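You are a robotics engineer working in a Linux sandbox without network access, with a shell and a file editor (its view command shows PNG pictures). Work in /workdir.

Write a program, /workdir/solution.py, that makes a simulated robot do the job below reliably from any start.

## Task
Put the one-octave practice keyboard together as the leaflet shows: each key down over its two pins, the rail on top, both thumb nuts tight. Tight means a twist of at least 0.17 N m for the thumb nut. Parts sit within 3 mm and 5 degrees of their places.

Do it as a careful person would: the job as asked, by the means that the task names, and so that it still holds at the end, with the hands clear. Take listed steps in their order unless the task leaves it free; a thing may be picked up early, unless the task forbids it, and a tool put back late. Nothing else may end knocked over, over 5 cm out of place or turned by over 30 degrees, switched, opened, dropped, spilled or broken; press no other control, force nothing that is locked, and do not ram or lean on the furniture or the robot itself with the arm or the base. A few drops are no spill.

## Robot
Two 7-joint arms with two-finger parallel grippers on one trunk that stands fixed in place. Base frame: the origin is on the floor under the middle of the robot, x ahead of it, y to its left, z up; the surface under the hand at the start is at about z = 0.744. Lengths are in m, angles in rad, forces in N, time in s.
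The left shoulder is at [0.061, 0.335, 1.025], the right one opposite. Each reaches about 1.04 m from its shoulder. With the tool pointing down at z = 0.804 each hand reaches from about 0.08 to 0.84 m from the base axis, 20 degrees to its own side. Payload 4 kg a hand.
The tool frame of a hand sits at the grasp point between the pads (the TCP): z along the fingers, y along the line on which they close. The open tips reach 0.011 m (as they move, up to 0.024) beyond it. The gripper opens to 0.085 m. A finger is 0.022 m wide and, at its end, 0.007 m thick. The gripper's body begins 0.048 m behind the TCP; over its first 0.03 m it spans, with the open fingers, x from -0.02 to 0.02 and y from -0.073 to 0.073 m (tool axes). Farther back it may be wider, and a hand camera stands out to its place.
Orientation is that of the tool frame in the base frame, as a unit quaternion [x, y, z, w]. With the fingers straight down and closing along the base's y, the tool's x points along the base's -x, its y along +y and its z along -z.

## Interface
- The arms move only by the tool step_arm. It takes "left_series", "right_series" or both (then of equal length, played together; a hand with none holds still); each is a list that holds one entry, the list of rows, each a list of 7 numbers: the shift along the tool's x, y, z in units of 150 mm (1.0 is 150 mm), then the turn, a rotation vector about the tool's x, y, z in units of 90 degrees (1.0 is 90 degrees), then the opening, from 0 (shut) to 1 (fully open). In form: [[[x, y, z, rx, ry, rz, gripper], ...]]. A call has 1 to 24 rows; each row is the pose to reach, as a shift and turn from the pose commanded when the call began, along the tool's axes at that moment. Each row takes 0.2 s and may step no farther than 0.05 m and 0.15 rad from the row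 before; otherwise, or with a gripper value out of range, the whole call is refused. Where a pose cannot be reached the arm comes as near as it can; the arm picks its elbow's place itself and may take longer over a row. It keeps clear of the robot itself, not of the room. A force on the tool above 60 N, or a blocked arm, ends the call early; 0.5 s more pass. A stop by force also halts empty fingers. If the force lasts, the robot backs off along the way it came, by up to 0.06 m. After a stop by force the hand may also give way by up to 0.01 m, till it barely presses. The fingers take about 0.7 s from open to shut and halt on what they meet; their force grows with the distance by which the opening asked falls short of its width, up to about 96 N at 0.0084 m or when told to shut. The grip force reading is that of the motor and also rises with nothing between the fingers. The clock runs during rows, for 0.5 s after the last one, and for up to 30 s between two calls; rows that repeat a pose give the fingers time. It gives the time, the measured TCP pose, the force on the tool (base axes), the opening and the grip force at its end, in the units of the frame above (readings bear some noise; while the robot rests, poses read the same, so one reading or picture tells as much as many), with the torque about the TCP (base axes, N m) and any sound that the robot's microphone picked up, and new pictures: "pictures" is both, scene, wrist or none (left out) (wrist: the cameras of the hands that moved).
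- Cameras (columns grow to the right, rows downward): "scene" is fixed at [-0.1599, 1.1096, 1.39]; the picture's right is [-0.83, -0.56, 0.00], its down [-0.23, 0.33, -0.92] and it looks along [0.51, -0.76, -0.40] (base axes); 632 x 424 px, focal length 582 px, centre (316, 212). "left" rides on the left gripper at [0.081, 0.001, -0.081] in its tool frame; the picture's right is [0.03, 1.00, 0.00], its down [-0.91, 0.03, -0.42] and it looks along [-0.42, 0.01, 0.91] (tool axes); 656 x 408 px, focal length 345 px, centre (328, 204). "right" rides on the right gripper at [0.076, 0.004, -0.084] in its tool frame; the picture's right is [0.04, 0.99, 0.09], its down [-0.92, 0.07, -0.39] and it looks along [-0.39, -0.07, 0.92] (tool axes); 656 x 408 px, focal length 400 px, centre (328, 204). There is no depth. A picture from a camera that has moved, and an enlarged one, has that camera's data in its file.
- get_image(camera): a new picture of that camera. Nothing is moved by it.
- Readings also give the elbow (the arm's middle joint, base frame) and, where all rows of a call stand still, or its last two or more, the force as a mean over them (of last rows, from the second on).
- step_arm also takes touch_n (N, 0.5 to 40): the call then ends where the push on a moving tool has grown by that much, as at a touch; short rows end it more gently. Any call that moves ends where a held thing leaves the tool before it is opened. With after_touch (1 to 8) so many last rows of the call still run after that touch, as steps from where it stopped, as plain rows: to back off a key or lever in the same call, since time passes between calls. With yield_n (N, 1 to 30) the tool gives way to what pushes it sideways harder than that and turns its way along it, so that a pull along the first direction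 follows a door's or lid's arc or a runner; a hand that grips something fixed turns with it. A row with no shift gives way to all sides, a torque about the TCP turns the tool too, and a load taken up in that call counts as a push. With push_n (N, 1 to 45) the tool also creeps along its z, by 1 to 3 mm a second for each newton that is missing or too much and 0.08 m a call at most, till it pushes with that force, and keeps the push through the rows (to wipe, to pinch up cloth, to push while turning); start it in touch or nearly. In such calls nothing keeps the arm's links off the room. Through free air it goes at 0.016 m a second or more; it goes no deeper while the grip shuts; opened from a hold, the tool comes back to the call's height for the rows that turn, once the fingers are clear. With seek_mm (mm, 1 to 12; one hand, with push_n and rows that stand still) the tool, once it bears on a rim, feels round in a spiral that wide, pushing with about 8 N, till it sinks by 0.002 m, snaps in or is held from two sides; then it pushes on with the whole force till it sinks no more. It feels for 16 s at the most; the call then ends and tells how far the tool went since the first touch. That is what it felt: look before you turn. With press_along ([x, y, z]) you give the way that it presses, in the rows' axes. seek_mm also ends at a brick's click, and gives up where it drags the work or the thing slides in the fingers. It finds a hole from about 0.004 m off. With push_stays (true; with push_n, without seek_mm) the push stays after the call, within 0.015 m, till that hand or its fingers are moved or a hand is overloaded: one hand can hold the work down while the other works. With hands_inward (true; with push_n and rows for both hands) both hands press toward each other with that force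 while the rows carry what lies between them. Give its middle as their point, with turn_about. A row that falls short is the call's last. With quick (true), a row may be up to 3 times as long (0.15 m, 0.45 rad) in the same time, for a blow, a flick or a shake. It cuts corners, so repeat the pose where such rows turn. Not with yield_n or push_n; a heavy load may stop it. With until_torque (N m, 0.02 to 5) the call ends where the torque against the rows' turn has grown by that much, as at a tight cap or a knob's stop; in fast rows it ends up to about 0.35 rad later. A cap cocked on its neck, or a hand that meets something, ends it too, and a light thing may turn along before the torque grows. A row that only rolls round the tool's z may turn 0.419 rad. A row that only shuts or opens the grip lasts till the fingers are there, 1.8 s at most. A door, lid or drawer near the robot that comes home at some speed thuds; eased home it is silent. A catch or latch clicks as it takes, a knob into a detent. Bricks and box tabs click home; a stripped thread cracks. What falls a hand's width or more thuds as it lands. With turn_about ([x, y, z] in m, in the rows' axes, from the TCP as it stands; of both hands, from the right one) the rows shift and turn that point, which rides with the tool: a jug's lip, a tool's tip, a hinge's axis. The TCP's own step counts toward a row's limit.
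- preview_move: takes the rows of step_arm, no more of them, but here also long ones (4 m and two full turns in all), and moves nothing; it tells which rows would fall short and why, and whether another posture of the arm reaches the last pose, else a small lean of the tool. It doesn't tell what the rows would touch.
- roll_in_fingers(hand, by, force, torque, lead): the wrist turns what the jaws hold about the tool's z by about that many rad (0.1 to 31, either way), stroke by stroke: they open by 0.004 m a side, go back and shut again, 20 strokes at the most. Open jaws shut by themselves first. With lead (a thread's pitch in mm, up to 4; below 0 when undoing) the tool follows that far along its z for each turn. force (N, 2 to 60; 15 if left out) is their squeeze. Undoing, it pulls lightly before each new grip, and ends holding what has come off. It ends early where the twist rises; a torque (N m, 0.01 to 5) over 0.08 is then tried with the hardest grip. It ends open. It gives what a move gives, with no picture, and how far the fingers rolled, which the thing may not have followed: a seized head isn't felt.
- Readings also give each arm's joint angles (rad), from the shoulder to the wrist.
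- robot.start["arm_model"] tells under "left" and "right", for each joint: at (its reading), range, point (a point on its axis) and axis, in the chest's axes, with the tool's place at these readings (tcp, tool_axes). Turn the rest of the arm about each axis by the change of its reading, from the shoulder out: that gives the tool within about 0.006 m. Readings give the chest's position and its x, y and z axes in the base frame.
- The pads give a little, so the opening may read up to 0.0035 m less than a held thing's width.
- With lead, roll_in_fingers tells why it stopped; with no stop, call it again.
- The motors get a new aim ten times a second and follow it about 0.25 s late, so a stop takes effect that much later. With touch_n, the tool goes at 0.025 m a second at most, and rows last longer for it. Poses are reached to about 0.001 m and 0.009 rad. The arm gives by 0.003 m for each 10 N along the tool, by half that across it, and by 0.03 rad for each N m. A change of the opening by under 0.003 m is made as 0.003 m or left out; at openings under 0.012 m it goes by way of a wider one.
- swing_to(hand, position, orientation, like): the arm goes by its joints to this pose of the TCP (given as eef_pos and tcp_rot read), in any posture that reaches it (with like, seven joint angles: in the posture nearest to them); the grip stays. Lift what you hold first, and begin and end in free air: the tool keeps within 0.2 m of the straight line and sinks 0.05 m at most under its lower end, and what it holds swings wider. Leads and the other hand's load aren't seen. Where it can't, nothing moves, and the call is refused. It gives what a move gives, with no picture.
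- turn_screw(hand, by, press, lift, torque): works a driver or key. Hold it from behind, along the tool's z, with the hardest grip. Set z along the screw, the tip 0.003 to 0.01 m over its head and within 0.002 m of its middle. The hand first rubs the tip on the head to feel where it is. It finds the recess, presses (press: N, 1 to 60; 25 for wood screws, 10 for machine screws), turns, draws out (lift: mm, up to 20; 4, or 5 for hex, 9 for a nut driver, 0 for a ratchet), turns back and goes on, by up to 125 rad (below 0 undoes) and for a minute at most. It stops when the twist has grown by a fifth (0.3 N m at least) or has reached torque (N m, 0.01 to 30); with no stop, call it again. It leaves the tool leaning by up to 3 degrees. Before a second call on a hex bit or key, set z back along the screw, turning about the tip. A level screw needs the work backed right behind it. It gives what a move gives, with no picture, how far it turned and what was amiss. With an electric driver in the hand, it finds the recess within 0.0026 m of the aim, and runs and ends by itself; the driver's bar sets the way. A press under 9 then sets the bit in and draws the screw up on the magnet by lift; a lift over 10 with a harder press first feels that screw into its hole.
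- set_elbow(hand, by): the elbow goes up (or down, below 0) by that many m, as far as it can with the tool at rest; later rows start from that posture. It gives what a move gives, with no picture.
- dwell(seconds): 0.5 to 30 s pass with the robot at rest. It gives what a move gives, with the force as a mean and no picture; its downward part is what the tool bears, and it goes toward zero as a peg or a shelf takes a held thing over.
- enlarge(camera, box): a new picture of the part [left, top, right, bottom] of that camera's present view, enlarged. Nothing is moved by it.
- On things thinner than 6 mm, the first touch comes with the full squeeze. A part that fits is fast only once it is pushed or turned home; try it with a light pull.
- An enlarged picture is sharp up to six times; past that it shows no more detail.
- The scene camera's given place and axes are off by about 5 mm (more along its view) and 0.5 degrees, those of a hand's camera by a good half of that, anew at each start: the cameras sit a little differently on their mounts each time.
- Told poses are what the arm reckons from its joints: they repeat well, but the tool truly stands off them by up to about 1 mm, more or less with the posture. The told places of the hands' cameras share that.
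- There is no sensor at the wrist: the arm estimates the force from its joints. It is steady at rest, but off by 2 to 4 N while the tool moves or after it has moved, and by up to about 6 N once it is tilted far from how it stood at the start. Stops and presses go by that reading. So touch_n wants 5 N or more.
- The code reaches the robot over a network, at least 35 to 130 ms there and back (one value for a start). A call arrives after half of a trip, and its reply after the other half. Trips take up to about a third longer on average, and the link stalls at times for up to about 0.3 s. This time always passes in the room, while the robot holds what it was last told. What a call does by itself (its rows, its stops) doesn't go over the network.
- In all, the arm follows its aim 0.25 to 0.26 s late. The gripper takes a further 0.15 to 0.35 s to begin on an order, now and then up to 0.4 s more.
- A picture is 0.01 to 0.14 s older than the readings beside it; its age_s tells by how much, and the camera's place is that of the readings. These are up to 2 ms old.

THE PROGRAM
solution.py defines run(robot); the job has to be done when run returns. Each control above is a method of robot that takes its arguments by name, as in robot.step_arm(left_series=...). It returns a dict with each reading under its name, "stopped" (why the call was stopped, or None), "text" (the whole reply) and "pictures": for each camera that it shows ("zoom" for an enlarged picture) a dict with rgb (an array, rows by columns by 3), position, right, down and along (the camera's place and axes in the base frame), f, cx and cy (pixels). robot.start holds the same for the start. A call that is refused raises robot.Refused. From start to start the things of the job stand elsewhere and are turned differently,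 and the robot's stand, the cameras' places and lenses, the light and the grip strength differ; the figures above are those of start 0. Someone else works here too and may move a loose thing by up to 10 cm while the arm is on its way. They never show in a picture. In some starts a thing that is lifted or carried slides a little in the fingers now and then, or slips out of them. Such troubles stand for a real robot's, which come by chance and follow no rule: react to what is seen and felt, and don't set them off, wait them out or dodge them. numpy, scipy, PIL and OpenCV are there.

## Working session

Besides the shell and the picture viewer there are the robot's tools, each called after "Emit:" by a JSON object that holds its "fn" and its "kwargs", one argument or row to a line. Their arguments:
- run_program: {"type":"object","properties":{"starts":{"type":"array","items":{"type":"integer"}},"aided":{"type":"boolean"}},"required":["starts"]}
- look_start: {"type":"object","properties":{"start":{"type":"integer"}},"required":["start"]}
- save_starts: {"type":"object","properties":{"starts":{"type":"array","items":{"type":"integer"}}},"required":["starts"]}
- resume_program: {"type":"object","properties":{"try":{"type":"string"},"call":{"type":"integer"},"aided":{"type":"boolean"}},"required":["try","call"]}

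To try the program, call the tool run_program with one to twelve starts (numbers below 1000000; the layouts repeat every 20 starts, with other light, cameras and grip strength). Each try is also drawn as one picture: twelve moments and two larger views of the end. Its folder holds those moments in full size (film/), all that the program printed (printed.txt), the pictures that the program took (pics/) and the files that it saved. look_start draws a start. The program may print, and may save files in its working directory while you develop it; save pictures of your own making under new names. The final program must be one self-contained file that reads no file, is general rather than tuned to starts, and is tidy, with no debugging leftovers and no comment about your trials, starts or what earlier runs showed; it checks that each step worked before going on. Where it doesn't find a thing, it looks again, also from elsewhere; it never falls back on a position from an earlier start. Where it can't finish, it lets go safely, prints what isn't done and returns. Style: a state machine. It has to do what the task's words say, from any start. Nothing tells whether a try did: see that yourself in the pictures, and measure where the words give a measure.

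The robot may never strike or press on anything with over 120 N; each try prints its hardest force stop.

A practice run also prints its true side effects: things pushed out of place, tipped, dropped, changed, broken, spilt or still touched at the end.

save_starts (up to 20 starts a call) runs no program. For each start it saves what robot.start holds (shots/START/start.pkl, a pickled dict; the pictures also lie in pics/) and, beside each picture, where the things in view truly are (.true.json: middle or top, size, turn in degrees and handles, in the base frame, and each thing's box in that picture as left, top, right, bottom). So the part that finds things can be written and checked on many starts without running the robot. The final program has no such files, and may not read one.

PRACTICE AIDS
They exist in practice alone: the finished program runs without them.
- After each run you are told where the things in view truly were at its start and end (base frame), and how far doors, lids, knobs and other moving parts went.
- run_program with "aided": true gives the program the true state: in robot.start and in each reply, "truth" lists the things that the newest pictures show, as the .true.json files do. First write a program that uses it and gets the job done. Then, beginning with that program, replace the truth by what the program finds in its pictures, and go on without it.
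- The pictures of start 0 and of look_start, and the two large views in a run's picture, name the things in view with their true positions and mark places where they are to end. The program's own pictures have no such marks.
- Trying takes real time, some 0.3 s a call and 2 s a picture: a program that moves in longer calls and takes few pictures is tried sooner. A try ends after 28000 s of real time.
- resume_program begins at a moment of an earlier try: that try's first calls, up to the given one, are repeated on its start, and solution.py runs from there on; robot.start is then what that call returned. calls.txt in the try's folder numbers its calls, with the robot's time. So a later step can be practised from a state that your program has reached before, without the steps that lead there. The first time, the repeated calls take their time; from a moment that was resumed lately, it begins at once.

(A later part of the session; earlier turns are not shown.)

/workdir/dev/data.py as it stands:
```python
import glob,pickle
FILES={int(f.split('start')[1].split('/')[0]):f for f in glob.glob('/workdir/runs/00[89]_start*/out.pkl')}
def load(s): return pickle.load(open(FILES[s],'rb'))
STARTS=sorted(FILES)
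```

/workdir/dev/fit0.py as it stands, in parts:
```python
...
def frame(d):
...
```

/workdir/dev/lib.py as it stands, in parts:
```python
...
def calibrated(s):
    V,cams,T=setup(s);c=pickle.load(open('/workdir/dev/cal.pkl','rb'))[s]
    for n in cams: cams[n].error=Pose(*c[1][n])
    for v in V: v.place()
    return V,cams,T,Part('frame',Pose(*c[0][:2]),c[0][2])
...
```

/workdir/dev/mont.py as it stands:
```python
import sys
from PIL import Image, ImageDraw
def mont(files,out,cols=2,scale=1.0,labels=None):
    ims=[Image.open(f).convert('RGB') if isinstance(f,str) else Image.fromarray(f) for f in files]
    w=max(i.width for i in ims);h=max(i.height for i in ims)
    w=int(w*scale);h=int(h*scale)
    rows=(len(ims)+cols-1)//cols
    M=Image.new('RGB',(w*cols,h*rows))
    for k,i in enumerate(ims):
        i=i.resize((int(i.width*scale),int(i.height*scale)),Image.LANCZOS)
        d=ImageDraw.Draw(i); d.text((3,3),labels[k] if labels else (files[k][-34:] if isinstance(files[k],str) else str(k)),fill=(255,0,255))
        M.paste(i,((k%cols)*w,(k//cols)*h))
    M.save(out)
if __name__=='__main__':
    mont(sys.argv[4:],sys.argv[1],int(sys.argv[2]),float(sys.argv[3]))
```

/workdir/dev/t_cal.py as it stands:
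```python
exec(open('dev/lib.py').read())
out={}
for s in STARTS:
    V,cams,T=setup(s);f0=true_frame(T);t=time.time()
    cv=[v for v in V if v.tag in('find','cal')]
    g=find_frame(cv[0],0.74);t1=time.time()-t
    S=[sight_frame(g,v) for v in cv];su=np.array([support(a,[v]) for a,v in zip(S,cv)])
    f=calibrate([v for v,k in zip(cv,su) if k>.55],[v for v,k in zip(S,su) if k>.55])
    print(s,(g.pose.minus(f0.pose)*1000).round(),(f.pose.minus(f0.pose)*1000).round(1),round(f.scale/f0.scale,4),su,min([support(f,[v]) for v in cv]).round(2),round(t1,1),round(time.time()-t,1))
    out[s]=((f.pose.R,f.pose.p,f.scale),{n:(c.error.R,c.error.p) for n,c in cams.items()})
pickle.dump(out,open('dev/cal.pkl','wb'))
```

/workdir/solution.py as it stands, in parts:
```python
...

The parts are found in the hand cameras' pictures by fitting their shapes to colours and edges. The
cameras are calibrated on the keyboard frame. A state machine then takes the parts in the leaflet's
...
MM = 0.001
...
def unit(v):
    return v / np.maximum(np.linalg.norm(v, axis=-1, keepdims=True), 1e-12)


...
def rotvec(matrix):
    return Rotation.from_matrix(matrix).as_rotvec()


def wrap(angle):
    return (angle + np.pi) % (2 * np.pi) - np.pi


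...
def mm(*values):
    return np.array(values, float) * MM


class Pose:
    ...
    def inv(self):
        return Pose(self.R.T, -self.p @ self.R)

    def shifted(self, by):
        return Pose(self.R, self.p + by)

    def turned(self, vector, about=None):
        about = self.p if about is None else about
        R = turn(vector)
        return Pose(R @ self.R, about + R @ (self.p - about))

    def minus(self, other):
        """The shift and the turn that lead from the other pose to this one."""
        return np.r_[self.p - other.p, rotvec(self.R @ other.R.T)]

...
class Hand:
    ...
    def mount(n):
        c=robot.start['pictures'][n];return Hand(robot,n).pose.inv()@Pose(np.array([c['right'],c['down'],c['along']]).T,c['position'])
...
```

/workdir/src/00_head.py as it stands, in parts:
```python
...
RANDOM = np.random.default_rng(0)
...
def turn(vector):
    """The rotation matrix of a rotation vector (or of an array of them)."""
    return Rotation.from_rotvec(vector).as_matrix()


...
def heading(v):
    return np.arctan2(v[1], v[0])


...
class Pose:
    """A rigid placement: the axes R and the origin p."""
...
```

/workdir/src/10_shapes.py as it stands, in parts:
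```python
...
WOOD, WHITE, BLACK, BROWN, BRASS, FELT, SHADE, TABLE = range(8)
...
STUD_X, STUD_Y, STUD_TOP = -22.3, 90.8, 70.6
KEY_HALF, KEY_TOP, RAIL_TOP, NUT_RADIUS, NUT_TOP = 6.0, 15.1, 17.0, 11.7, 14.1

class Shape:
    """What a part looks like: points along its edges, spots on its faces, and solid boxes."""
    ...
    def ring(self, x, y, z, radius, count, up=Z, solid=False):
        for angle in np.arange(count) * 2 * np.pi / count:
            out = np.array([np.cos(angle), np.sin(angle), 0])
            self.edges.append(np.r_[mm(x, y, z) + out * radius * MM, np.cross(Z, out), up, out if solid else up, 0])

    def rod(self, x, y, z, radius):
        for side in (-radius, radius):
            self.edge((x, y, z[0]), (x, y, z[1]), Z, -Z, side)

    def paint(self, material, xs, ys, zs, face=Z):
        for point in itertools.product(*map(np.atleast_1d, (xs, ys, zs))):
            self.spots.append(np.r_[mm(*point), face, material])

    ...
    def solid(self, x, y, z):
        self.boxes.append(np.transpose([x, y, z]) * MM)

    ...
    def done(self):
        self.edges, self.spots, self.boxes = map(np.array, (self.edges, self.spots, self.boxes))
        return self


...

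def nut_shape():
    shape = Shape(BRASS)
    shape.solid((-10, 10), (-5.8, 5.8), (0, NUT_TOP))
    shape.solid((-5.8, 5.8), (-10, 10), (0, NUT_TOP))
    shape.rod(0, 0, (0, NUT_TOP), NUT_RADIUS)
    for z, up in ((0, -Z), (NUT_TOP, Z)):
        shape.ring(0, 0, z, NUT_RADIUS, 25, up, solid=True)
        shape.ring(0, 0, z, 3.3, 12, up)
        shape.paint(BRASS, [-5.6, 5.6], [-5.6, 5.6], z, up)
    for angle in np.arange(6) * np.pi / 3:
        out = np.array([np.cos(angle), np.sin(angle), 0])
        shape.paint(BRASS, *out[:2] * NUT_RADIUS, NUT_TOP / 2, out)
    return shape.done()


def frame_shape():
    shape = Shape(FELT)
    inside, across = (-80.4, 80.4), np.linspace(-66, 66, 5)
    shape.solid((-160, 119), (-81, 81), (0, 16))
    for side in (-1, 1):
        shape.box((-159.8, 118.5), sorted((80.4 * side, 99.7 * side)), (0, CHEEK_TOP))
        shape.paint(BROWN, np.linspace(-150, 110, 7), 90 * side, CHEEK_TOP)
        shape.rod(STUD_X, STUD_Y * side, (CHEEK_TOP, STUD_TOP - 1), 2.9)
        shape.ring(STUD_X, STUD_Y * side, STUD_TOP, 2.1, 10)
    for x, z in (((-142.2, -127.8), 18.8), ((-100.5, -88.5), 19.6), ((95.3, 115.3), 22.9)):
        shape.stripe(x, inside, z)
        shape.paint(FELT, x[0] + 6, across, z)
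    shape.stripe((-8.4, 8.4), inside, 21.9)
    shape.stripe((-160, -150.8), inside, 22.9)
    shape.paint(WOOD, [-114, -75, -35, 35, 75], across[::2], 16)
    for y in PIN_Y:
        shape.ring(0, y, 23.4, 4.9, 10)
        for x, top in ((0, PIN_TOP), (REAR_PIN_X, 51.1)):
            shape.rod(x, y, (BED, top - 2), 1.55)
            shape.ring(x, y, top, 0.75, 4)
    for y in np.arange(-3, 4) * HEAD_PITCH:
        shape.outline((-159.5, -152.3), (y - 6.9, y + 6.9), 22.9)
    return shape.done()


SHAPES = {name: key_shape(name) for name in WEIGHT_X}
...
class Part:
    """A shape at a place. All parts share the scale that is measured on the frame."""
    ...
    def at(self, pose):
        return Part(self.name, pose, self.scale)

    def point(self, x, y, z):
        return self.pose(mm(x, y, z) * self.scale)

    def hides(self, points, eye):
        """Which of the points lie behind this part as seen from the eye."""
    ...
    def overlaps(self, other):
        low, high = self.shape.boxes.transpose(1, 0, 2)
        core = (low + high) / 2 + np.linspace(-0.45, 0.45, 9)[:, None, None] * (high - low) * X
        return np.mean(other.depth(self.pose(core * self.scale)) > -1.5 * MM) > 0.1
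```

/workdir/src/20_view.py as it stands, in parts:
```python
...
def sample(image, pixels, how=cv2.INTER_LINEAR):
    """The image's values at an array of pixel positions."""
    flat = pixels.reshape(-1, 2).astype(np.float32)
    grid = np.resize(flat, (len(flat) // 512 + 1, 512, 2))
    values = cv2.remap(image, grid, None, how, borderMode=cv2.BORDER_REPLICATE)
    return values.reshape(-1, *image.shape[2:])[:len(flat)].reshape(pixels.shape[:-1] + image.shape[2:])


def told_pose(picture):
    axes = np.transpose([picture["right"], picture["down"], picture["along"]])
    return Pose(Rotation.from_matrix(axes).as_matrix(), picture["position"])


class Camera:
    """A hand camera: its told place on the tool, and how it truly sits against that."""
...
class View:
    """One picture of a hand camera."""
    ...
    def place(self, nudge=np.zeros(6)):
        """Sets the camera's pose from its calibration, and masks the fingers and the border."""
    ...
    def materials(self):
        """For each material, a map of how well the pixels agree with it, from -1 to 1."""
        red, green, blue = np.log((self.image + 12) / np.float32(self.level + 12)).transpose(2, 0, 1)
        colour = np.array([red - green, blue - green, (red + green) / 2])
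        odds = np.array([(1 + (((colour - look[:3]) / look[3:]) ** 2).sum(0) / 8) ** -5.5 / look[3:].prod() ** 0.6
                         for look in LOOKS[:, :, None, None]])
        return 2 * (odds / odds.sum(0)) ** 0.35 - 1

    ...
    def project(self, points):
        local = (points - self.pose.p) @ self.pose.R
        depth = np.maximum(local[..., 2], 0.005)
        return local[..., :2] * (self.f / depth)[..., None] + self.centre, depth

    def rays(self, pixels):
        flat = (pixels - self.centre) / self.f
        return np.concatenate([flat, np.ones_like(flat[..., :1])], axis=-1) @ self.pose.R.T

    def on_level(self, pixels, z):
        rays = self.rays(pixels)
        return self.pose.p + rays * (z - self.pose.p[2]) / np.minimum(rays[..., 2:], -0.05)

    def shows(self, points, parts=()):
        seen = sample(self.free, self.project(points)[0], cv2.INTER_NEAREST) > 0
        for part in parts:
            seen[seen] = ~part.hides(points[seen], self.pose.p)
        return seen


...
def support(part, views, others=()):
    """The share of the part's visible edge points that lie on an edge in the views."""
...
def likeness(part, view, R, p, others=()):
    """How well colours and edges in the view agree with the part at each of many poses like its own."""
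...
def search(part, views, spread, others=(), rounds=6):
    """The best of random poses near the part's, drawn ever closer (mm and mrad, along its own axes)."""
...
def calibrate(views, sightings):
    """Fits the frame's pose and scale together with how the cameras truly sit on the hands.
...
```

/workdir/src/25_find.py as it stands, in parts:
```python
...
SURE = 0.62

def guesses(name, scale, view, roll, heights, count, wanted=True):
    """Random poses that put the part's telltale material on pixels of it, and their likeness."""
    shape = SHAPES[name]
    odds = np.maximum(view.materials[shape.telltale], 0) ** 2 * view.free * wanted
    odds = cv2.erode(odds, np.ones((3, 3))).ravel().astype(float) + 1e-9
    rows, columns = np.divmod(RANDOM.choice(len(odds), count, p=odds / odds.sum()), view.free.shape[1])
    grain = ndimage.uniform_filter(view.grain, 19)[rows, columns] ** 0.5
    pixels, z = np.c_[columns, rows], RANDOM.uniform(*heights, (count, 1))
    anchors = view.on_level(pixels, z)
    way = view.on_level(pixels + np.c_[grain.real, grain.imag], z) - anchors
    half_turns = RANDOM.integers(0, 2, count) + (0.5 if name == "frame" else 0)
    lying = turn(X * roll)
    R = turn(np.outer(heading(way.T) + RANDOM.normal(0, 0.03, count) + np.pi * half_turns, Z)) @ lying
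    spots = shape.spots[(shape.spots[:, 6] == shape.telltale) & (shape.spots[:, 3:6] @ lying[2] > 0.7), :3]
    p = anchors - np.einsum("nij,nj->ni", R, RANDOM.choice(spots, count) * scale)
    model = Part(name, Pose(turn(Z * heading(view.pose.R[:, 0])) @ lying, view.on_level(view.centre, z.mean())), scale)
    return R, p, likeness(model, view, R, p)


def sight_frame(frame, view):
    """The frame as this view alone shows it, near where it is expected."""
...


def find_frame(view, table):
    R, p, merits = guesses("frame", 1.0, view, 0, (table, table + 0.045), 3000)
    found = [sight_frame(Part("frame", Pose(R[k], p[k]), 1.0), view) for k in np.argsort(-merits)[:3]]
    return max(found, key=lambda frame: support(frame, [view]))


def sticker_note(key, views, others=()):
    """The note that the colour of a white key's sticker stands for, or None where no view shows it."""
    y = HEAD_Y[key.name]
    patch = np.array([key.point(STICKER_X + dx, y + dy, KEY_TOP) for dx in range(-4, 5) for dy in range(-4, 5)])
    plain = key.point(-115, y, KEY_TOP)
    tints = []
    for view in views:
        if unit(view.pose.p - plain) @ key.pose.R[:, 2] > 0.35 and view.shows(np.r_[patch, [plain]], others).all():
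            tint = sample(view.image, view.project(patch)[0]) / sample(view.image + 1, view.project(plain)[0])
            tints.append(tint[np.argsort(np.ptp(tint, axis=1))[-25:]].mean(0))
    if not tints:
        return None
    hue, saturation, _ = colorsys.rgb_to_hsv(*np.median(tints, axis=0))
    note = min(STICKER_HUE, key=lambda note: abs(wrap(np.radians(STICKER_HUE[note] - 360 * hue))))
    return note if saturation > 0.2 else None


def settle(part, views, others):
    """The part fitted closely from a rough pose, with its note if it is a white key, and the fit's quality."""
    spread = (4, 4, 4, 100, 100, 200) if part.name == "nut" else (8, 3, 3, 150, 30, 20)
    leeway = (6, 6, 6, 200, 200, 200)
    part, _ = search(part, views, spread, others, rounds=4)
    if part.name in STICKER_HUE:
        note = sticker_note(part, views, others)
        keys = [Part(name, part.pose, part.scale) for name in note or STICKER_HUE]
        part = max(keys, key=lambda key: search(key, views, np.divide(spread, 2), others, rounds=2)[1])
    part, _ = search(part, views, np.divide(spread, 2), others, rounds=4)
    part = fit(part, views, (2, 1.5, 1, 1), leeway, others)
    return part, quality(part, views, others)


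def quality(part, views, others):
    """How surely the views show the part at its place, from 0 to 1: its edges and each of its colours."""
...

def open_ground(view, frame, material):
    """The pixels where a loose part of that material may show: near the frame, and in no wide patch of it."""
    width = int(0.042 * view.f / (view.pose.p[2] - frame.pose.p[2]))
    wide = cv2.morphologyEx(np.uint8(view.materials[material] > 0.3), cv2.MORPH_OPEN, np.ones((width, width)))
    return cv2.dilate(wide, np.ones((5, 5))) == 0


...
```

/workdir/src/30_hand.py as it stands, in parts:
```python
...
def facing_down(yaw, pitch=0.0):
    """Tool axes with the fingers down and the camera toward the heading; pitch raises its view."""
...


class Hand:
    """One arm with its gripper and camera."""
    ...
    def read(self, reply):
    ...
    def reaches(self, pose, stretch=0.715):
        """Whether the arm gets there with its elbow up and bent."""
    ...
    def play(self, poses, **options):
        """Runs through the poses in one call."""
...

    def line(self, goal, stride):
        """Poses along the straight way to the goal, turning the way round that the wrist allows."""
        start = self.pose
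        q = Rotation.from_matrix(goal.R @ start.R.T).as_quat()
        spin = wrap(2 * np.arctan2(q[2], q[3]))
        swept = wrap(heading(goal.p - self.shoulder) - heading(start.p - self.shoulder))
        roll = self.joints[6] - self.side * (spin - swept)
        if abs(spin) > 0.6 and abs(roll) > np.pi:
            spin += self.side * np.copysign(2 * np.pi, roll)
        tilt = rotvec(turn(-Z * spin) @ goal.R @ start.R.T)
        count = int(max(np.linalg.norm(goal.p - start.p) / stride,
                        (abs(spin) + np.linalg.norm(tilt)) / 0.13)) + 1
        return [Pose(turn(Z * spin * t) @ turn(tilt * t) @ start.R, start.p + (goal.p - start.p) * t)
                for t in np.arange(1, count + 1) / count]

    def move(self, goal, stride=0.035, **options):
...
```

View /workdir/pics/a.png

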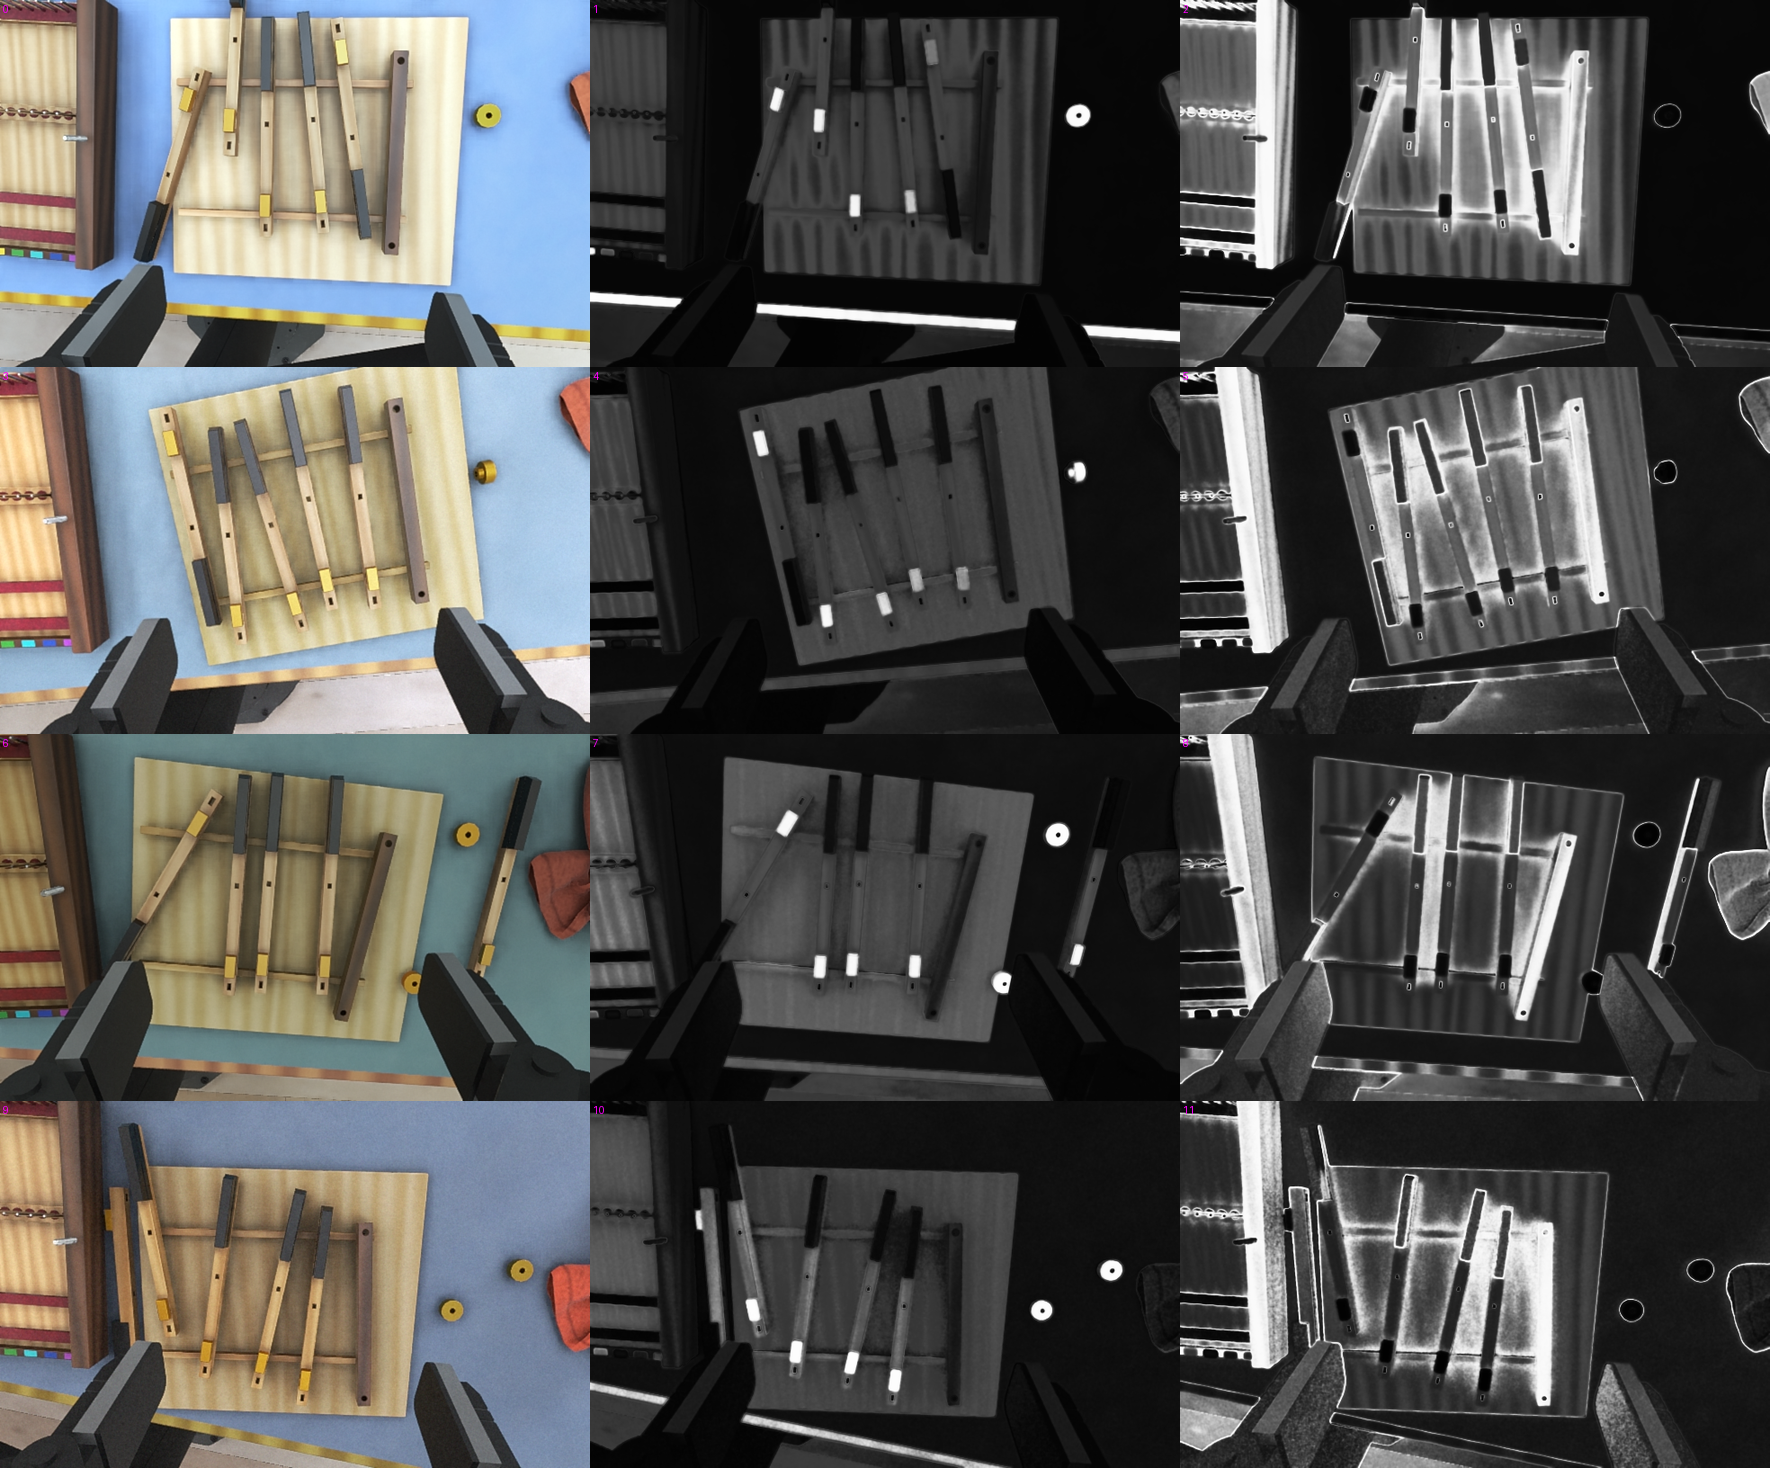

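```bash
cd /workdir && cat > dev/t_x.py <<'EOF'
exec(open('dev/lib.py').read())
ims=[]
for s in (6,5):
    V,cams,T,f=calibrated(s)
    for t in T:
        if t['name']=='thumb nut':
            print(t)
            for v in V:
                u,d=v.project(np.array(t['centre']));r=.025*v.f/d
                if v.shows(np.array([t['centre']]))[0]:
                    g=np.stack(np.meshgrid(np.linspace(-r,r,250),np.linspace(-r,r,250)),-1)+u
                    ims.append(sample(v.rgb,g,cv2.INTER_CUBIC))
mont(ims,'pics/a.png',6)
EOF
python dev/t_x.py
```

```text
{'name': 'thumb nut', 'centre': [0.693, -0.217, 0.743], 'size': [0.023, 0.023, 0.014], 'yaw': -64.0, 'tilt': 0, 'foot_top_z': [0.736, 0.75]}
{'name': 'thumb nut', 'centre': [0.568, -0.338, 0.747], 'size': [0.023, 0.023, 0.014], 'yaw': -162.0, 'tilt': 90, 'foot_top_z': [0.732, 0.762]}
{'name': 'thumb nut', 'centre': [0.677, -0.315, 0.743], 'size': [0.023, 0.023, 0.014], 'yaw': -63.0, 'tilt': 0, 'foot_top_z': [0.736, 0.75]}
{'name': 'thumb nut', 'centre': [0.609, -0.273, 0.743], 'size': [0.023, 0.023, 0.014], 'yaw': 131.0, 'tilt': 0, 'foot_top_z': [0.736, 0.75]}
```

View /workdir/pics/a.png

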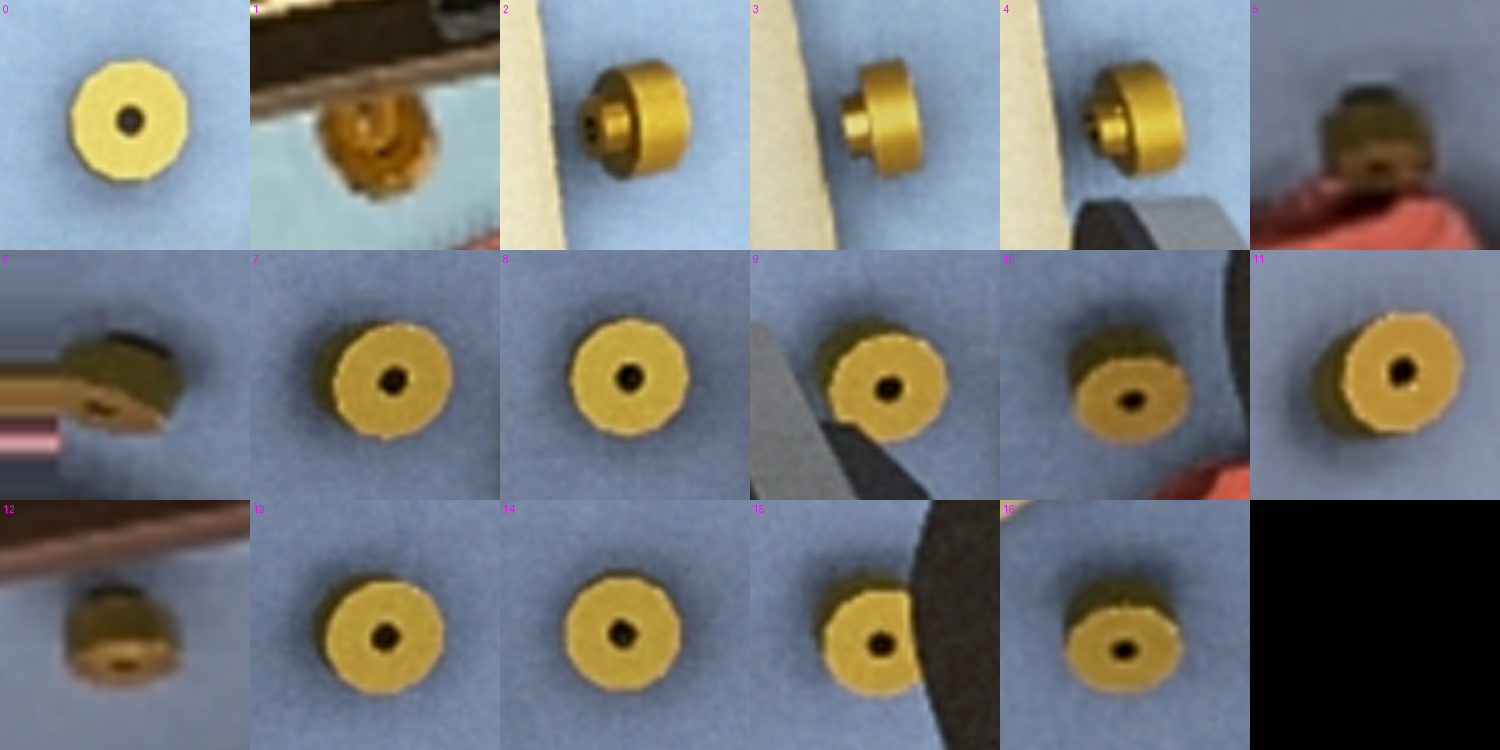

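```bash
cd /workdir
python - <<'EOF'
s=open('src/10_shapes.py').read()
a=s.index('def nut_shape');b=s.index('def frame_shape')
s=s[:a]+'''def nut_shape():
    shape = Shape(BRASS)
    for x, y in ((11.1, 3.5), (8.3, 8.3), (3.5, 11.1)):
        shape.solid((-x, x), (-y, y), (COLLAR, NUT_TOP))
    shape.solid((-4.2, 4.2), (-4.2, 4.2), (0, NUT_TOP))
    shape.rod(0, 0, (COLLAR, NUT_TOP), NUT_RADIUS)
    shape.rod(0, 0, (0, COLLAR), 6.0)
    shape.ring(0, 0, 0, 6.0, 16, -Z, solid=True)
    for z, bore_z, up in ((COLLAR, 0, -Z), (NUT_TOP, NUT_TOP, Z)):
        shape.ring(0, 0, z, NUT_RADIUS, 31, up, solid=True)
        shape.ring(0, 0, bore_z, 3.2, 16, up)
    for angle in np.arange(10) * np.pi / 5:
        out = np.array([np.cos(angle), np.sin(angle), 0])
        shape.paint(BRASS, *out[:2] * NUT_RADIUS, [7, 11], out)
        shape.paint(BRASS, *out[:2] * 8, NUT_TOP)
        shape.paint(BRASS, *out[:2] * 9, COLLAR, -Z)
    return shape.done()


'''+s[b:]
s=s.replace("NUT_RADIUS, NUT_TOP = 6.0, 15.1, 17.0, 11.7, 14.1","NUT_RADIUS, NUT_TOP, COLLAR = 6.0, 15.1, 17.0, 11.7, 14.1, 4.0")
open('src/10_shapes.py','w').write(s)

s=open('src/25_find.py').read()
s=s.replace('''def guesses(name, scale, view, roll, heights, count, wanted=True):''','''def guesses(name, scale, view, roll, heights, count=4000):''')
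s=s.replace('''    odds = np.maximum(view.materials[shape.telltale], 0) ** 2 * view.free * wanted
    odds = cv2.erode(odds, np.ones((3, 3))).ravel().astype(float) + 1e-9
''','''    odds = cv2.erode(np.maximum(view.materials[shape.telltale] - 0.2, 0) ** 2 * view.free, np.ones((3, 3)))
    patches = ndimage.label(odds)[0].ravel()
    odds = odds.ravel() / np.sqrt(np.bincount(patches)[patches] + 300) + 1e-12
''')
s=s.replace('''    half_turns = RANDOM.integers(0, 2, count) + (0.5 if name == "frame" else 0)
''','''    half_turns = RANDOM.choice({"frame": (0.5, 1.5), "nut": np.arange(0, 2, 0.125)}.get(name, (0, 1)), count)
''').replace("(table, table + 0.045), 3000)","(table, table + 0.045))")
a=s.index('def open_ground')
s=s[:a]+'''def rolled(part, roll):
    """The part lying on another face, with its upper face where it was."""
    core = part.shape.boxes[0] * part.scale
    R = turn(Z * heading(part.pose.R[:, 0] if part.name != "nut" else np.cross(Z, part.pose.R[:, 2]))) @ turn(X * roll)
    rise = (core[1] - core[0])[[np.abs(part.pose.R[2]).argmax(), np.abs(R[2]).argmax()]] @ [0.5, -0.5]
    return part.at(Pose(R, part.pose(core.mean(0)) - R @ core.mean(0) + Z * rise))


def find_parts(name, frame, views, others, most):
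    """Up to so many loose parts of this kind, the surest first; any white key stands for all of them."""
    table, shape = frame.pose.p[2], SHAPES[name]
    rolls = np.array({"rail": (0, 1), "nut": (0, 1, 2)}.get(name, (0, 1, -1, 2))) * np.pi / 2
    middle = shape.spots[shape.spots[:, 6] == shape.telltale, :3].mean(0) * frame.scale
    pool = []
    for view, roll in itertools.product(views, rolls):
        R, p, merits = guesses(name, frame.scale, view, roll, (table + 0.012, table + 0.05))
        pixels = view.project(R @ middle + p)[0]
        while merits.max() > 0.28:
            k = merits.argmax()
            pool.append((merits[k] + 0.1 * (roll == 0), Part(name, Pose(R[k], p[k]), frame.scale), view, pixels[k]))
            merits[np.linalg.norm(pixels - pixels[k], axis=1) < 14] = 0
    found, sure = [], []
    for merit, part, view, pixel in sorted(pool, key=lambda entry: -entry[0]):
        if len(sure) >= most or len(found) >= most + 15:
            break
        if any(thing.hides(view.on_level(pixel[None], table), view.pose.p)[0] for thing in sure + others[1:]):
            continue
        ray = view.rays(pixel)
        p = part.pose.p + np.outer(np.arange(0.005, 0.062, 0.002) + table - part.pose(middle)[2], ray / ray[2])
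        R = np.repeat(part.pose.R[None], len(p), axis=0)
        best = sum(likeness(part, view, R, p, others) for view in views).argmax()
        part, value = settle(part.at(Pose(R[best], p[best])), views, others)
        if value > 0.3 and part.pose.R[2, 2] < 0.9:
            others_faces = [settle(rolled(part, roll), views, others) for roll in rolls]
            part, value = max([(part, value)] + others_faces, key=lambda entry: entry[1])
        found.append((part, value))
        if value > SURE and not any(part.overlaps(thing) for thing in sure + others):
            sure.append(part)
        part.merit = merit
    parts = []
    for part, value in sorted(found, key=lambda entry: -entry[1]):
        if value > 0.25 and not any(part.overlaps(thing) for thing in parts + others):
            part.value = value
            parts.append(part)
    return parts


'''
open('src/25_find.py','w').write(s)
EOF
time python dev/t_find.py
```

```text
0:
   1.3s  C 0.90/0.58 F 0.85/0.55 G 0.80/0.52 B 0.79/0.61 A 0.76/0.54 D 0.74/0.63 E 0.71/0.61
   1.1s  bl 0.82/0.65 bl 0.81/0.53 t6 bl 0.79/0.65 bl 0.77/0.64 bl 0.63/0.64 t8
   0.3s  ra 0.86/0.68
   0.3s  nu 0.91/0.78 nu 0.87/0.71
1:
   1.2s  F 0.86/0.72 E 0.85/0.60 G 0.84/0.60 A 0.84/0.65 C 0.84/0.61 D 0.84/0.65 B 0.83/0.61
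   1.2s  bl 0.87/0.74 bl 0.85/0.69 bl 0.84/0.71 bl 0.83/0.70 bl 0.78/0.54 t8
   0.3s  ra 0.89/0.65
   0.4s  nu 0.91/0.76 nu 0.85/0.79
2:
   1.2s  C 0.90/0.59 G 0.89/0.59 E 0.88/0.56 A 0.86/0.59 B 0.85/0.53 D 0.84/0.62 F 0.82/0.63
   3.1s  bl 0.81/0.66 bl 0.80/0.58 bl 0.77/0.68 bl 0.75/0.60 bl 0.46/0.31(FALSE 7 t157) bl 0.30/0.29(FALSE 200 t175) bl 0.28/0.29(FALSE 196 t152) bl 0.26/0.30(FALSE 171 t162) MISS [0.465, -0.099, 0.754] t108
   0.3s  ra 0.83/0.63
   0.3s  nu 0.85/0.77 nu 0.76/0.73
3:
   1.2s  C 0.88/0.51 E 0.85/0.64 A 0.83/0.60 D 0.80/0.60 F 0.80/0.63 B 0.79/0.61 G 0.78/0.58
   1.1s  bl 0.88/0.64 bl 0.86/0.63 bl 0.85/0.70 bl 0.83/0.73 bl 0.78/0.69
   0.3s  ra 0.84/0.70 t7
   0.3s  nu 0.87/0.64 nu 0.85/0.76
4:
   1.1s  E 0.89/0.51 B 0.87/0.54 D 0.87/0.60 C 0.85/0.53 F 0.85/0.63 G 0.84/0.53 A 0.83/0.61
   1.3s  bl 0.91/0.73 bl 0.89/0.73 bl 0.87/0.70 bl 0.86/0.69 bl 0.85/0.76
   0.3s  ra 0.93/0.68
   0.3s  nu 0.91/0.68 nu 0.83/0.77
5:
   1.6s  C 0.87/0.55 F 0.85/0.61 B 0.84/0.57 D 0.84/0.58 G 0.82/0.63 A 0.82/0.68 E 0.80/0.60
   1.9s  bl 0.88/0.58 bl 0.85/0.69 bl 0.85/0.63 bl 0.82/0.68 bl 0.73/0.41 t87
   0.3s  ra 0.89/0.68
   0.3s  nu 0.89/0.80 nu 0.89/0.79
6:
   1.3s  E 0.88/0.60 A 0.88/0.55 B 0.88/0.55 G 0.85/0.58 D 0.83/0.62 F 0.83/0.57 C 0.83/0.60
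   1.3s  bl 0.84/0.63 bl 0.82/0.61 bl 0.81/0.58 bl 0.80/0.77 bl 0.77/0.60
   0.3s  ra 0.87/0.57
   0.5s  nu 0.85/0.71 nu 0.81/0.43 t92
7:
   1.2s  A 0.82/0.74 B 0.81/0.63 C 0.80/0.64 F 0.80/0.55 D 0.79/0.59 G 0.78/0.65 E 0.77/0.59
   1.3s  bl 0.83/0.63 bl 0.83/0.62 bl 0.81/0.67 bl 0.79/0.62 bl 0.79/0.65
   0.3s  ra 0.78/0.52
   0.3s  nu 0.82/0.78 nu 0.80/0.79
8:
   1.3s  D 0.86/0.56 G 0.85/0.67 E 0.84/0.58 F 0.83/0.66 C 0.82/0.55 A 0.81/0.59 B 0.80/0.59
   1.4s  bl 0.78/0.62 bl 0.78/0.70 bl 0.77/0.66 bl 0.75/0.67 bl 0.74/0.61
   0.3s  ra 0.79/0.66
   0.4s  nu 0.82/0.76 nu 0.79/0.73
9:
   1.2s  E 0.82/0.60 F 0.81/0.54 A 0.80/0.55 B 0.80/0.58 G 0.79/0.56 C 0.78/0.53 D 0.76/0.62
   1.3s  bl 0.82/0.60 bl 0.81/0.71 bl 0.75/0.60 bl 0.75/0.54 bl 0.73/0.62
   0.3s  ra 0.75/0.64
   0.4s  nu 0.76/0.78 nu 0.74/0.70
10:
   1.0s  C 0.86/0.64 E 0.81/0.66 F 0.80/0.54 B 0.80/0.58 D 0.78/0.62 A 0.78/0.60 G 0.76/0.55
   1.3s  bl 0.89/0.70 bl 0.87/0.64 bl 0.85/0.65 bl 0.84/0.72 bl 0.82/0.66
   0.4s  ra 0.85/0.52
   0.3s  nu 0.90/0.79 nu 0.80/0.81
11:
   1.3s  E 0.89/0.54 A 0.88/0.67 B 0.87/0.54 G 0.87/0.60 F 0.86/0.53 C 0.85/0.56 D 0.84/0.56
   1.3s  bl 0.90/0.73 bl 0.87/0.66 bl 0.87/0.74 bl 0.86/0.57 bl 0.85/0.66
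   0.3s  ra 0.94/0.68
   0.3s  nu 0.94/0.74 nu 0.89/0.80
12:
   1.9s  A 0.86/0.62 C 0.85/0.54 t88 G 0.85/0.65 E 0.84/0.53 F 0.83/0.58 D 0.82/0.65 B 0.79/0.55
   1.3s  bl 0.84/0.67 bl 0.84/0.62 bl 0.84/0.64 bl 0.80/0.61 bl 0.79/0.64
   0.3s  ra 0.88/0.62
   0.3s  nu 0.92/0.81 nu 0.91/0.77
13:
   1.8s  F 0.85/0.55 E 0.82/0.49 B 0.82/0.52 A 0.80/0.57 G 0.79/0.56 D 0.73/0.69 C 0.71/0.43 t89
   1.3s  bl 0.85/0.56 bl 0.82/0.61 bl 0.82/0.62 bl 0.81/0.70 bl 0.81/0.67
   0.3s  ra 0.80/0.67
   0.3s  nu 0.80/0.80(FALSE 4 t4) nu 0.78/0.81 MISS [0.46, -0.409, 0.757] t0
14:
   1.3s  A 0.84/0.64 E 0.80/0.52 G 0.80/0.54 F 0.79/0.56 C 0.79/0.49 t22 B 0.78/0.55 D 0.78/0.62
   1.9s  bl 0.84/0.56 bl 0.82/0.65 bl 0.77/0.60 bl 0.75/0.62 bl 0.68/0.63(FALSE 11 t179) MISS [0.597, -0.079, 0.768] t0
   0.3s  ra 0.79/0.60
   1.6s  nu 0.76/0.72 nu 0.52/0.39(FALSE 288 t86) MISS [0.884, -0.324, 0.746] t0
15:
   1.3s  A 0.86/0.65 G 0.86/0.66 E 0.84/0.53 D 0.83/0.70 F 0.83/0.60 C 0.82/0.58 B 0.82/0.51
   1.5s  bl 0.93/0.69 bl 0.92/0.59 bl 0.90/0.63 bl 0.90/0.58 bl 0.88/0.63
   0.3s  ra 0.91/0.59
   0.4s  nu 0.94/0.76 nu 0.92/0.81
16:
   1.2s  C 0.89/0.49 A 0.85/0.65 E 0.83/0.57 F 0.83/0.59 D 0.82/0.57 G 0.81/0.59 B 0.81/0.57
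   1.3s  bl 0.88/0.70 bl 0.87/0.64 bl 0.86/0.69 bl 0.85/0.67 bl 0.83/0.63
   0.3s  ra 0.95/0.70
   0.4s  nu 0.94/0.77 nu 0.94/0.75
17:
   1.3s  A 0.88/0.56 C 0.88/0.52 D 0.87/0.62 B 0.86/0.49 E 0.84/0.62 G 0.84/0.53 F 0.80/0.53
   1.4s  bl 0.80/0.62 bl 0.78/0.61 bl 0.78/0.61 bl 0.71/0.59 bl 0.70/0.64
   0.3s  ra 0.89/0.71
   0.4s  nu 0.84/0.75 nu 0.84/0.71
18:
   1.8s  F 0.79/0.46 B 0.79/0.55 G 0.79/0.51 A 0.78/0.61 C 0.77/0.44 E 0.76/0.49 E 0.65/0.57(FALSE 4 t0) MISS [0.505, 0.398, 0.769] t0
   1.4s  bl 0.83/0.61 bl 0.82/0.59 bl 0.81/0.72 bl 0.79/0.62 bl 0.69/0.63
   0.3s  ra 0.79/0.57
   0.4s  nu 0.85/0.75 nu 0.83/0.74
19:
   1.3s  D 0.80/0.79 E 0.79/0.57 B 0.78/0.48 t7 F 0.77/0.62 C 0.77/0.56 A 0.76/0.54 G 0.74/0.54
   1.2s  bl 0.85/0.67 bl 0.85/0.72 bl 0.82/0.73 bl 0.78/0.72 bl 0.77/0.72
   0.3s  ra 0.87/0.64
   0.3s  nu 0.85/0.78 nu 0.83/0.74
40:
   1.3s  C 0.91/0.63 F 0.88/0.55 B 0.87/0.51 D 0.85/0.54 A 0.84/0.51 E 0.83/0.61 G 0.83/0.54
   1.6s  bl 0.90/0.59 t6 bl 0.88/0.70 bl 0.88/0.64 bl 0.83/0.51 t89 bl 0.83/0.69
   0.3s  ra 0.90/0.71
   0.3s  nu 0.93/0.80 nu 0.87/0.79
42:
   1.3s  C 0.93/0.49 B 0.90/0.53 F 0.89/0.61 D 0.88/0.62 G 0.87/0.56 E 0.87/0.61 A 0.87/0.62
   4.2s  bl 0.85/0.66 bl 0.84/0.66 bl 0.83/0.75 bl 0.78/0.65(FALSE 12 t178) bl 0.51/0.36(FALSE 72 t178) bl 0.27/0.39(FALSE 176 t13) MISS [0.463, -0.09, 0.758] t178 MISS [0.509, -0.253, 0.775] t0
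   0.5s  ra 0.87/0.58
   0.3s  nu 0.88/0.80 nu 0.82/0.74
real	0m43.567s
user	1m18.507s
sys	0m3.887s
```

```bash
cd /workdir && python - <<'EOF'
s=open('src/25_find.py').read()
s=s.replace("merits[k] + 0.1 * (roll == 0)","merits[k] * (1.7 if roll == 0 else 1)")
a=s.index('def sticker_note');b=s.index('def settle')
t=s[a:b].replace('def sticker_note','def sticker_notes').replace('''The note that the colour of a white key's sticker stands for, or None where no view shows it.''','''The notes that the colour of a white key's sticker may stand for: all, where no view shows it.''')
t=t[:t.index('    if not tints')]+'''    hue, saturation, _ = colorsys.rgb_to_hsv(*np.median(tints or [np.ones(3)], axis=0))
    return [note for note, own in STICKER_HUE.items() if saturation < 0.2 or abs(wrap(np.radians(own - 360 * hue))) < 0.7]


'''
s=s[:a]+t+s[b:]
s=s.replace('''        note = sticker_note(part, views, others)
        keys = [Part(name, part.pose, part.scale) for name in note or STICKER_HUE]
        part = max(keys, key=lambda key: search(key, views, np.divide(spread, 2), others, rounds=2)[1])
    part, _ = search(part, views, np.divide(spread, 2), others, rounds=4)
    part = fit(part, views, (2, 1.5, 1, 1), leeway, others)
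    return part, quality(part, views, others)
''','''        names = sticker_notes(part, views, others)
    results = []
    for name in names:
        near, _ = search(Part(name, part.pose, part.scale), views, np.multiply(spread, 0.6), others, rounds=4)
        near = fit(near, views, (2, 1.5, 1, 1), leeway, others)
        results.append((near, quality(near, views, others)))
    return max(results, key=lambda result: result[1])
''').replace('''    if part.name in STICKER_HUE:
        names''','''    names = [part.name]
    if part.name in STICKER_HUE:
        names''')
open('src/25_find.py','w').write(s)
s=open('src/30_hand.py').read()
s=s.replace('''        return [Pose(turn(Z * spin * t) @ turn(tilt * t) @ start.R, start.p + (goal.p - start.p) * t)
                for t in np.arange(1, count + 1) / count]
''','''        poses = []
        for t in np.arange(1, count + 1) / count:
            R = turn(Z * spin * t) @ turn(tilt * t) @ start.R
            swing = (R - (1 - t) * start.R - t * goal.R)[:, 2] * [0.31, 0.31, 0]
            poses.append(Pose(R, start.p + (goal.p - start.p) * t + swing))
        return poses
''')
open('src/30_hand.py','w').write(s)
EOF
cat > dev/exp1.py <<'EOF'
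import pickle
np.set_printoptions(precision=2,suppress=True,linewidth=170)
class Exp:
    def __init__(s,robot):
        s.robot=robot;s.H={n:Hand(robot,n) for n in('left','right')};s.log=[]
        for h in s.H.values(): h.camera=Camera(h.pose.inv()@told_pose(robot.start['pictures'][h.name]))
    def snap(s,h,tag=''):
        r=h.play([h.pose],pictures='wrist');v=View(r['pictures'][h.name],h.camera,h.gap)
        s.log.append(dict(tag=tag,hand=h.name,pic=r['pictures'][h.name],gap=h.gap,parts=[],truth=r.get('truth')));return v
    def mark(s,*parts): s.log[-1]['parts']+=[(p.name,p.pose.R,p.pose.p,p.scale) for p in parts]
    def look(s,h,target,dist,yaw,pitch,tag='look'):
        R=facing_down(yaw,pitch);g=Pose(R,target-R@h.camera.mount(unit(np.array([0,-0.1,1]))*dist))
        ax=unit(np.cross(target-h.shoulder,Z))
        for k in range(15):
            if h.reaches(g,0.69):break
            g=g.turned(ax*0.05,target)
        h.move(g);return s.snap(h,tag)
    def park(s,h):
        if h.pose.p[2]<0.93:h.move(Pose(h.pose.R,[*h.pose.p[:2],0.95]))
        h.move(Pose(facing_down(0),[0.36,0.55*h.side,1.08]))
    def begin(s):
        for h in s.H.values(): h.move(Pose(h.pose.R,[*h.pose.p[:2],1.08]));s.park(h)
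        V=[];S=[];g=None;W={}
        for h in s.H.values():
            vs=[s.look(h,np.array([0.5,0.07,0.765]),0.42,0,-0.3)]
            g=g or find_frame(vs[0],0.74);c=g.point(-20,0,25);a=heading(c-h.shoulder);psi=heading(g.pose.R[:,0])
            vs+=[s.look(h,c,.32,a-2*h.side,.35),s.look(h,g.point(0,0,25),.27,a,-.2),s.look(h,c,.32,a+2*h.side,.35)]
            for v in vs:
                f=sight_frame(g,v)
                if support(f,[v])>.55:V.append(v);S.append(f)
            W[h.name]=[s.look(h,g.point(x,y*h.side,25),.37,psi,-.3) for x,y in((-20,140),(-20,300),(-20,460),(100,330))]
            s.park(h)
        s.frame=f=calibrate(V,S);s.psi=heading(f.pose.R[:,0])
        for v in W['left']+W['right']:v.place()
        s.loose=[];s.placed=[]
        for n,h,k in(('D','left',7),('black','right',5),('rail','right',1),('nut','right',2)):
            s.loose+=find_parts(n,f,W[h],[f]+s.loose,k)[:k]
        print([(p.name,round(p.value,2)) for p in s.loose],f.scale)
    def say(s,h,tag,goal=None):
        print('  ',tag,'t',h.reply['time_s'],'F',h.force,'T',h.reply[h.name+'_ft_torque'],'gap',h.gap,h.reply[h.name+'_finger_force'],'stop',h.reply['stopped'],'' if goal is None else h.pose.minus(goal)*1000,[l for l in h.reply['text'].split('\n') if 'sound' in l or 'heard' in l])
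    def pick(s,h,p,grip,width):
        others=[q for q in s.loose if q is not p]+[s.frame]
        h.opening=width+0.012
        h.move((p.pose@grip).shifted(Z*.12));h.move((p.pose@grip).shifted(Z*.035));v=s.snap(h,'hover')
        q=fit(p,[v],(2,2,1.5,1,1,.7),(2,2,1,40,10,20),others);s.mark(q)
        print(p.name,'hover',q.pose.minus(p.pose)*1000,round(support(q,[v],others),2),round(quality(q,[v],others),2))
        g=q.pose@grip
        if q.pose.R[2,2]>np.cos(.06) or p.name=='nut': g=Pose(facing_down(heading(g.R[:,0])),g.p)
        h.move(g.shifted(Z*.012));h.move(g,touch_n=8);s.say(h,'down',g)
        h.opening=width-0.005;h.play([h.pose]*5);s.say(h,'shut',g)
        held=h.pose.inv()@q.pose
        h.move(g.shifted(Z*.12),.015);s.loose.remove(p)
        return q.at(h.pose@held)
    def put(s,h,p,seat,rise,drop,width):
        held=h.pose.inv()@p.pose
        g=s.frame.pose@seat@held.inv()
        h.move(Pose(g.R,[*g.p[:2],h.pose.p[2]]))
        f=s.frame
        for up in(rise+.012,rise+.003,rise+.003):
            g=(f.pose@seat@held.inv()).shifted(Z*up);h.move(g,.02);v=s.snap(h,'align')
            k0=p.at(h.pose@held);k=fit(k0,[v],(2,1.5,1,1,.7,.5),(2,2,1.5,15,15,15))
            f1=fit(f,[v],(1.5,1,1,.7,.5),(1.5,1.5,1,1,1,4),[k]+s.placed);s.mark(k,f1)
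            print('   align err',h.pose.minus(g)*1000,'key',k.pose.minus(k0.pose)*1000,round(support(k,[v]),2),'frame',f1.pose.minus(s.frame.pose)*1000,round(support(f1,[v],[k]+s.placed),2))
            held=h.pose.inv()@k.pose;f=f1
        print('   held',held.p*1000,rotvec(np.diag([1,-1,-1])@held.R)*1000)
        g=f.pose@seat@held.inv()
        h.move(g.shifted(Z*(rise+.002)));s.say(h,'above',g)
        h.move(g.shifted(Z*drop),.005,touch_n=10);s.say(h,'seat',g);s.snap(h,'seat')
        return g
    def release(s,h,p,seat,width):
        h.opening=width+.006;h.play([h.pose]*4);s.say(h,'open');s.snap(h,'open')
        h.move(h.pose.shifted(Z*.07),.015);v=s.snap(h,'check');k0=p.at(s.frame.pose@seat)
        k=fit(k0,[v],(2,1.5,1,1,.7),(1,1,4,15,15,5),[s.frame]+s.placed);s.mark(k)
        print('   check',k.pose.minus(k0.pose)*1000,round(support(k,[v],[s.frame]+s.placed),2),round(support(k0,[v],[s.frame]+s.placed),2));s.placed.append(k0)
        h.move(h.pose.shifted(Z*.05))
    def key(s,name,seat):
        k=s.frame.scale;p=[q for q in s.loose if q.name==name][0];h=s.H['right' if name=='black' else 'left']
        p=s.pick(h,p,Pose(facing_down(0),mm(35,0,KEY_TOP)*k+Z*(.024-.0065)),.012*k)
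        S=Pose(None,mm(0,PIN_Y[seat],BED)*k)
        s.put(h,p,S,(PIN_TOP-BED)*MM*k,.0075+(.0037 if seat in(0,11) else 0),.012*k);s.release(h,p,S,.012*k);s.park(h)
    def save(s):
        pickle.dump(dict(log=s.log,cams={n:[(c.R,c.p) for c in(h.camera.mount,h.camera.error)] for n,h in s.H.items()}),open('out.pkl','wb'))
def run(robot):
    e=Exp(robot)
    try:
        e.begin()
        for n,i in(('C',0),('D',2),('black',1)): e.key(n,i)
        k=e.frame.scale;h=e.H['right'];p=[q for q in e.loose if q.name=='rail'][0]
        p=e.pick(h,p,Pose(facing_down(0),mm(25,0,RAIL_TOP)*k+Z*(.024-.009)),.0142*k)
        S=Pose(turn(-Z*np.pi/2),mm(STUD_X,0,CHEEK_TOP)*k)
        e.put(h,p,S,(STUD_TOP-CHEEK_TOP)*MM*k,0,.0142*k);e.release(h,p,S,.0142*k)
        p=[q for q in e.loose if q.name=='nut'][0];p.pose=Pose(turn(Z*e.psi),p.pose.p)
        p=e.pick(h,p,Pose(facing_down(0),mm(0,0,NUT_TOP)*k+Z*(.0236-.009)),.023*k)
        S=Pose(None,mm(STUD_X,-STUD_Y,STUD_TOP)*k)
        g=e.put(h,p,S,0,-.006,.023*k)
        for i in range(4):
            r=h.read(robot.roll_in_fingers(hand='right',by=25,force=20,torque=.25,lead=1.0));print(r['text']);e.say(h,'roll',g);e.snap(h,'roll')
        h.opening=.04;e.park(h)
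    finally: e.save()
EOF
cat > dev/build.sh <<'EOF'
#!/bin/sh
cd /workdir; cat src/*.py $@ > solution.py; python -m py_compile solution.py; wc -l solution.py
EOF
chmod +x dev/build.sh; dev/build.sh dev/exp1.py
```

```text
818 solution.py
```

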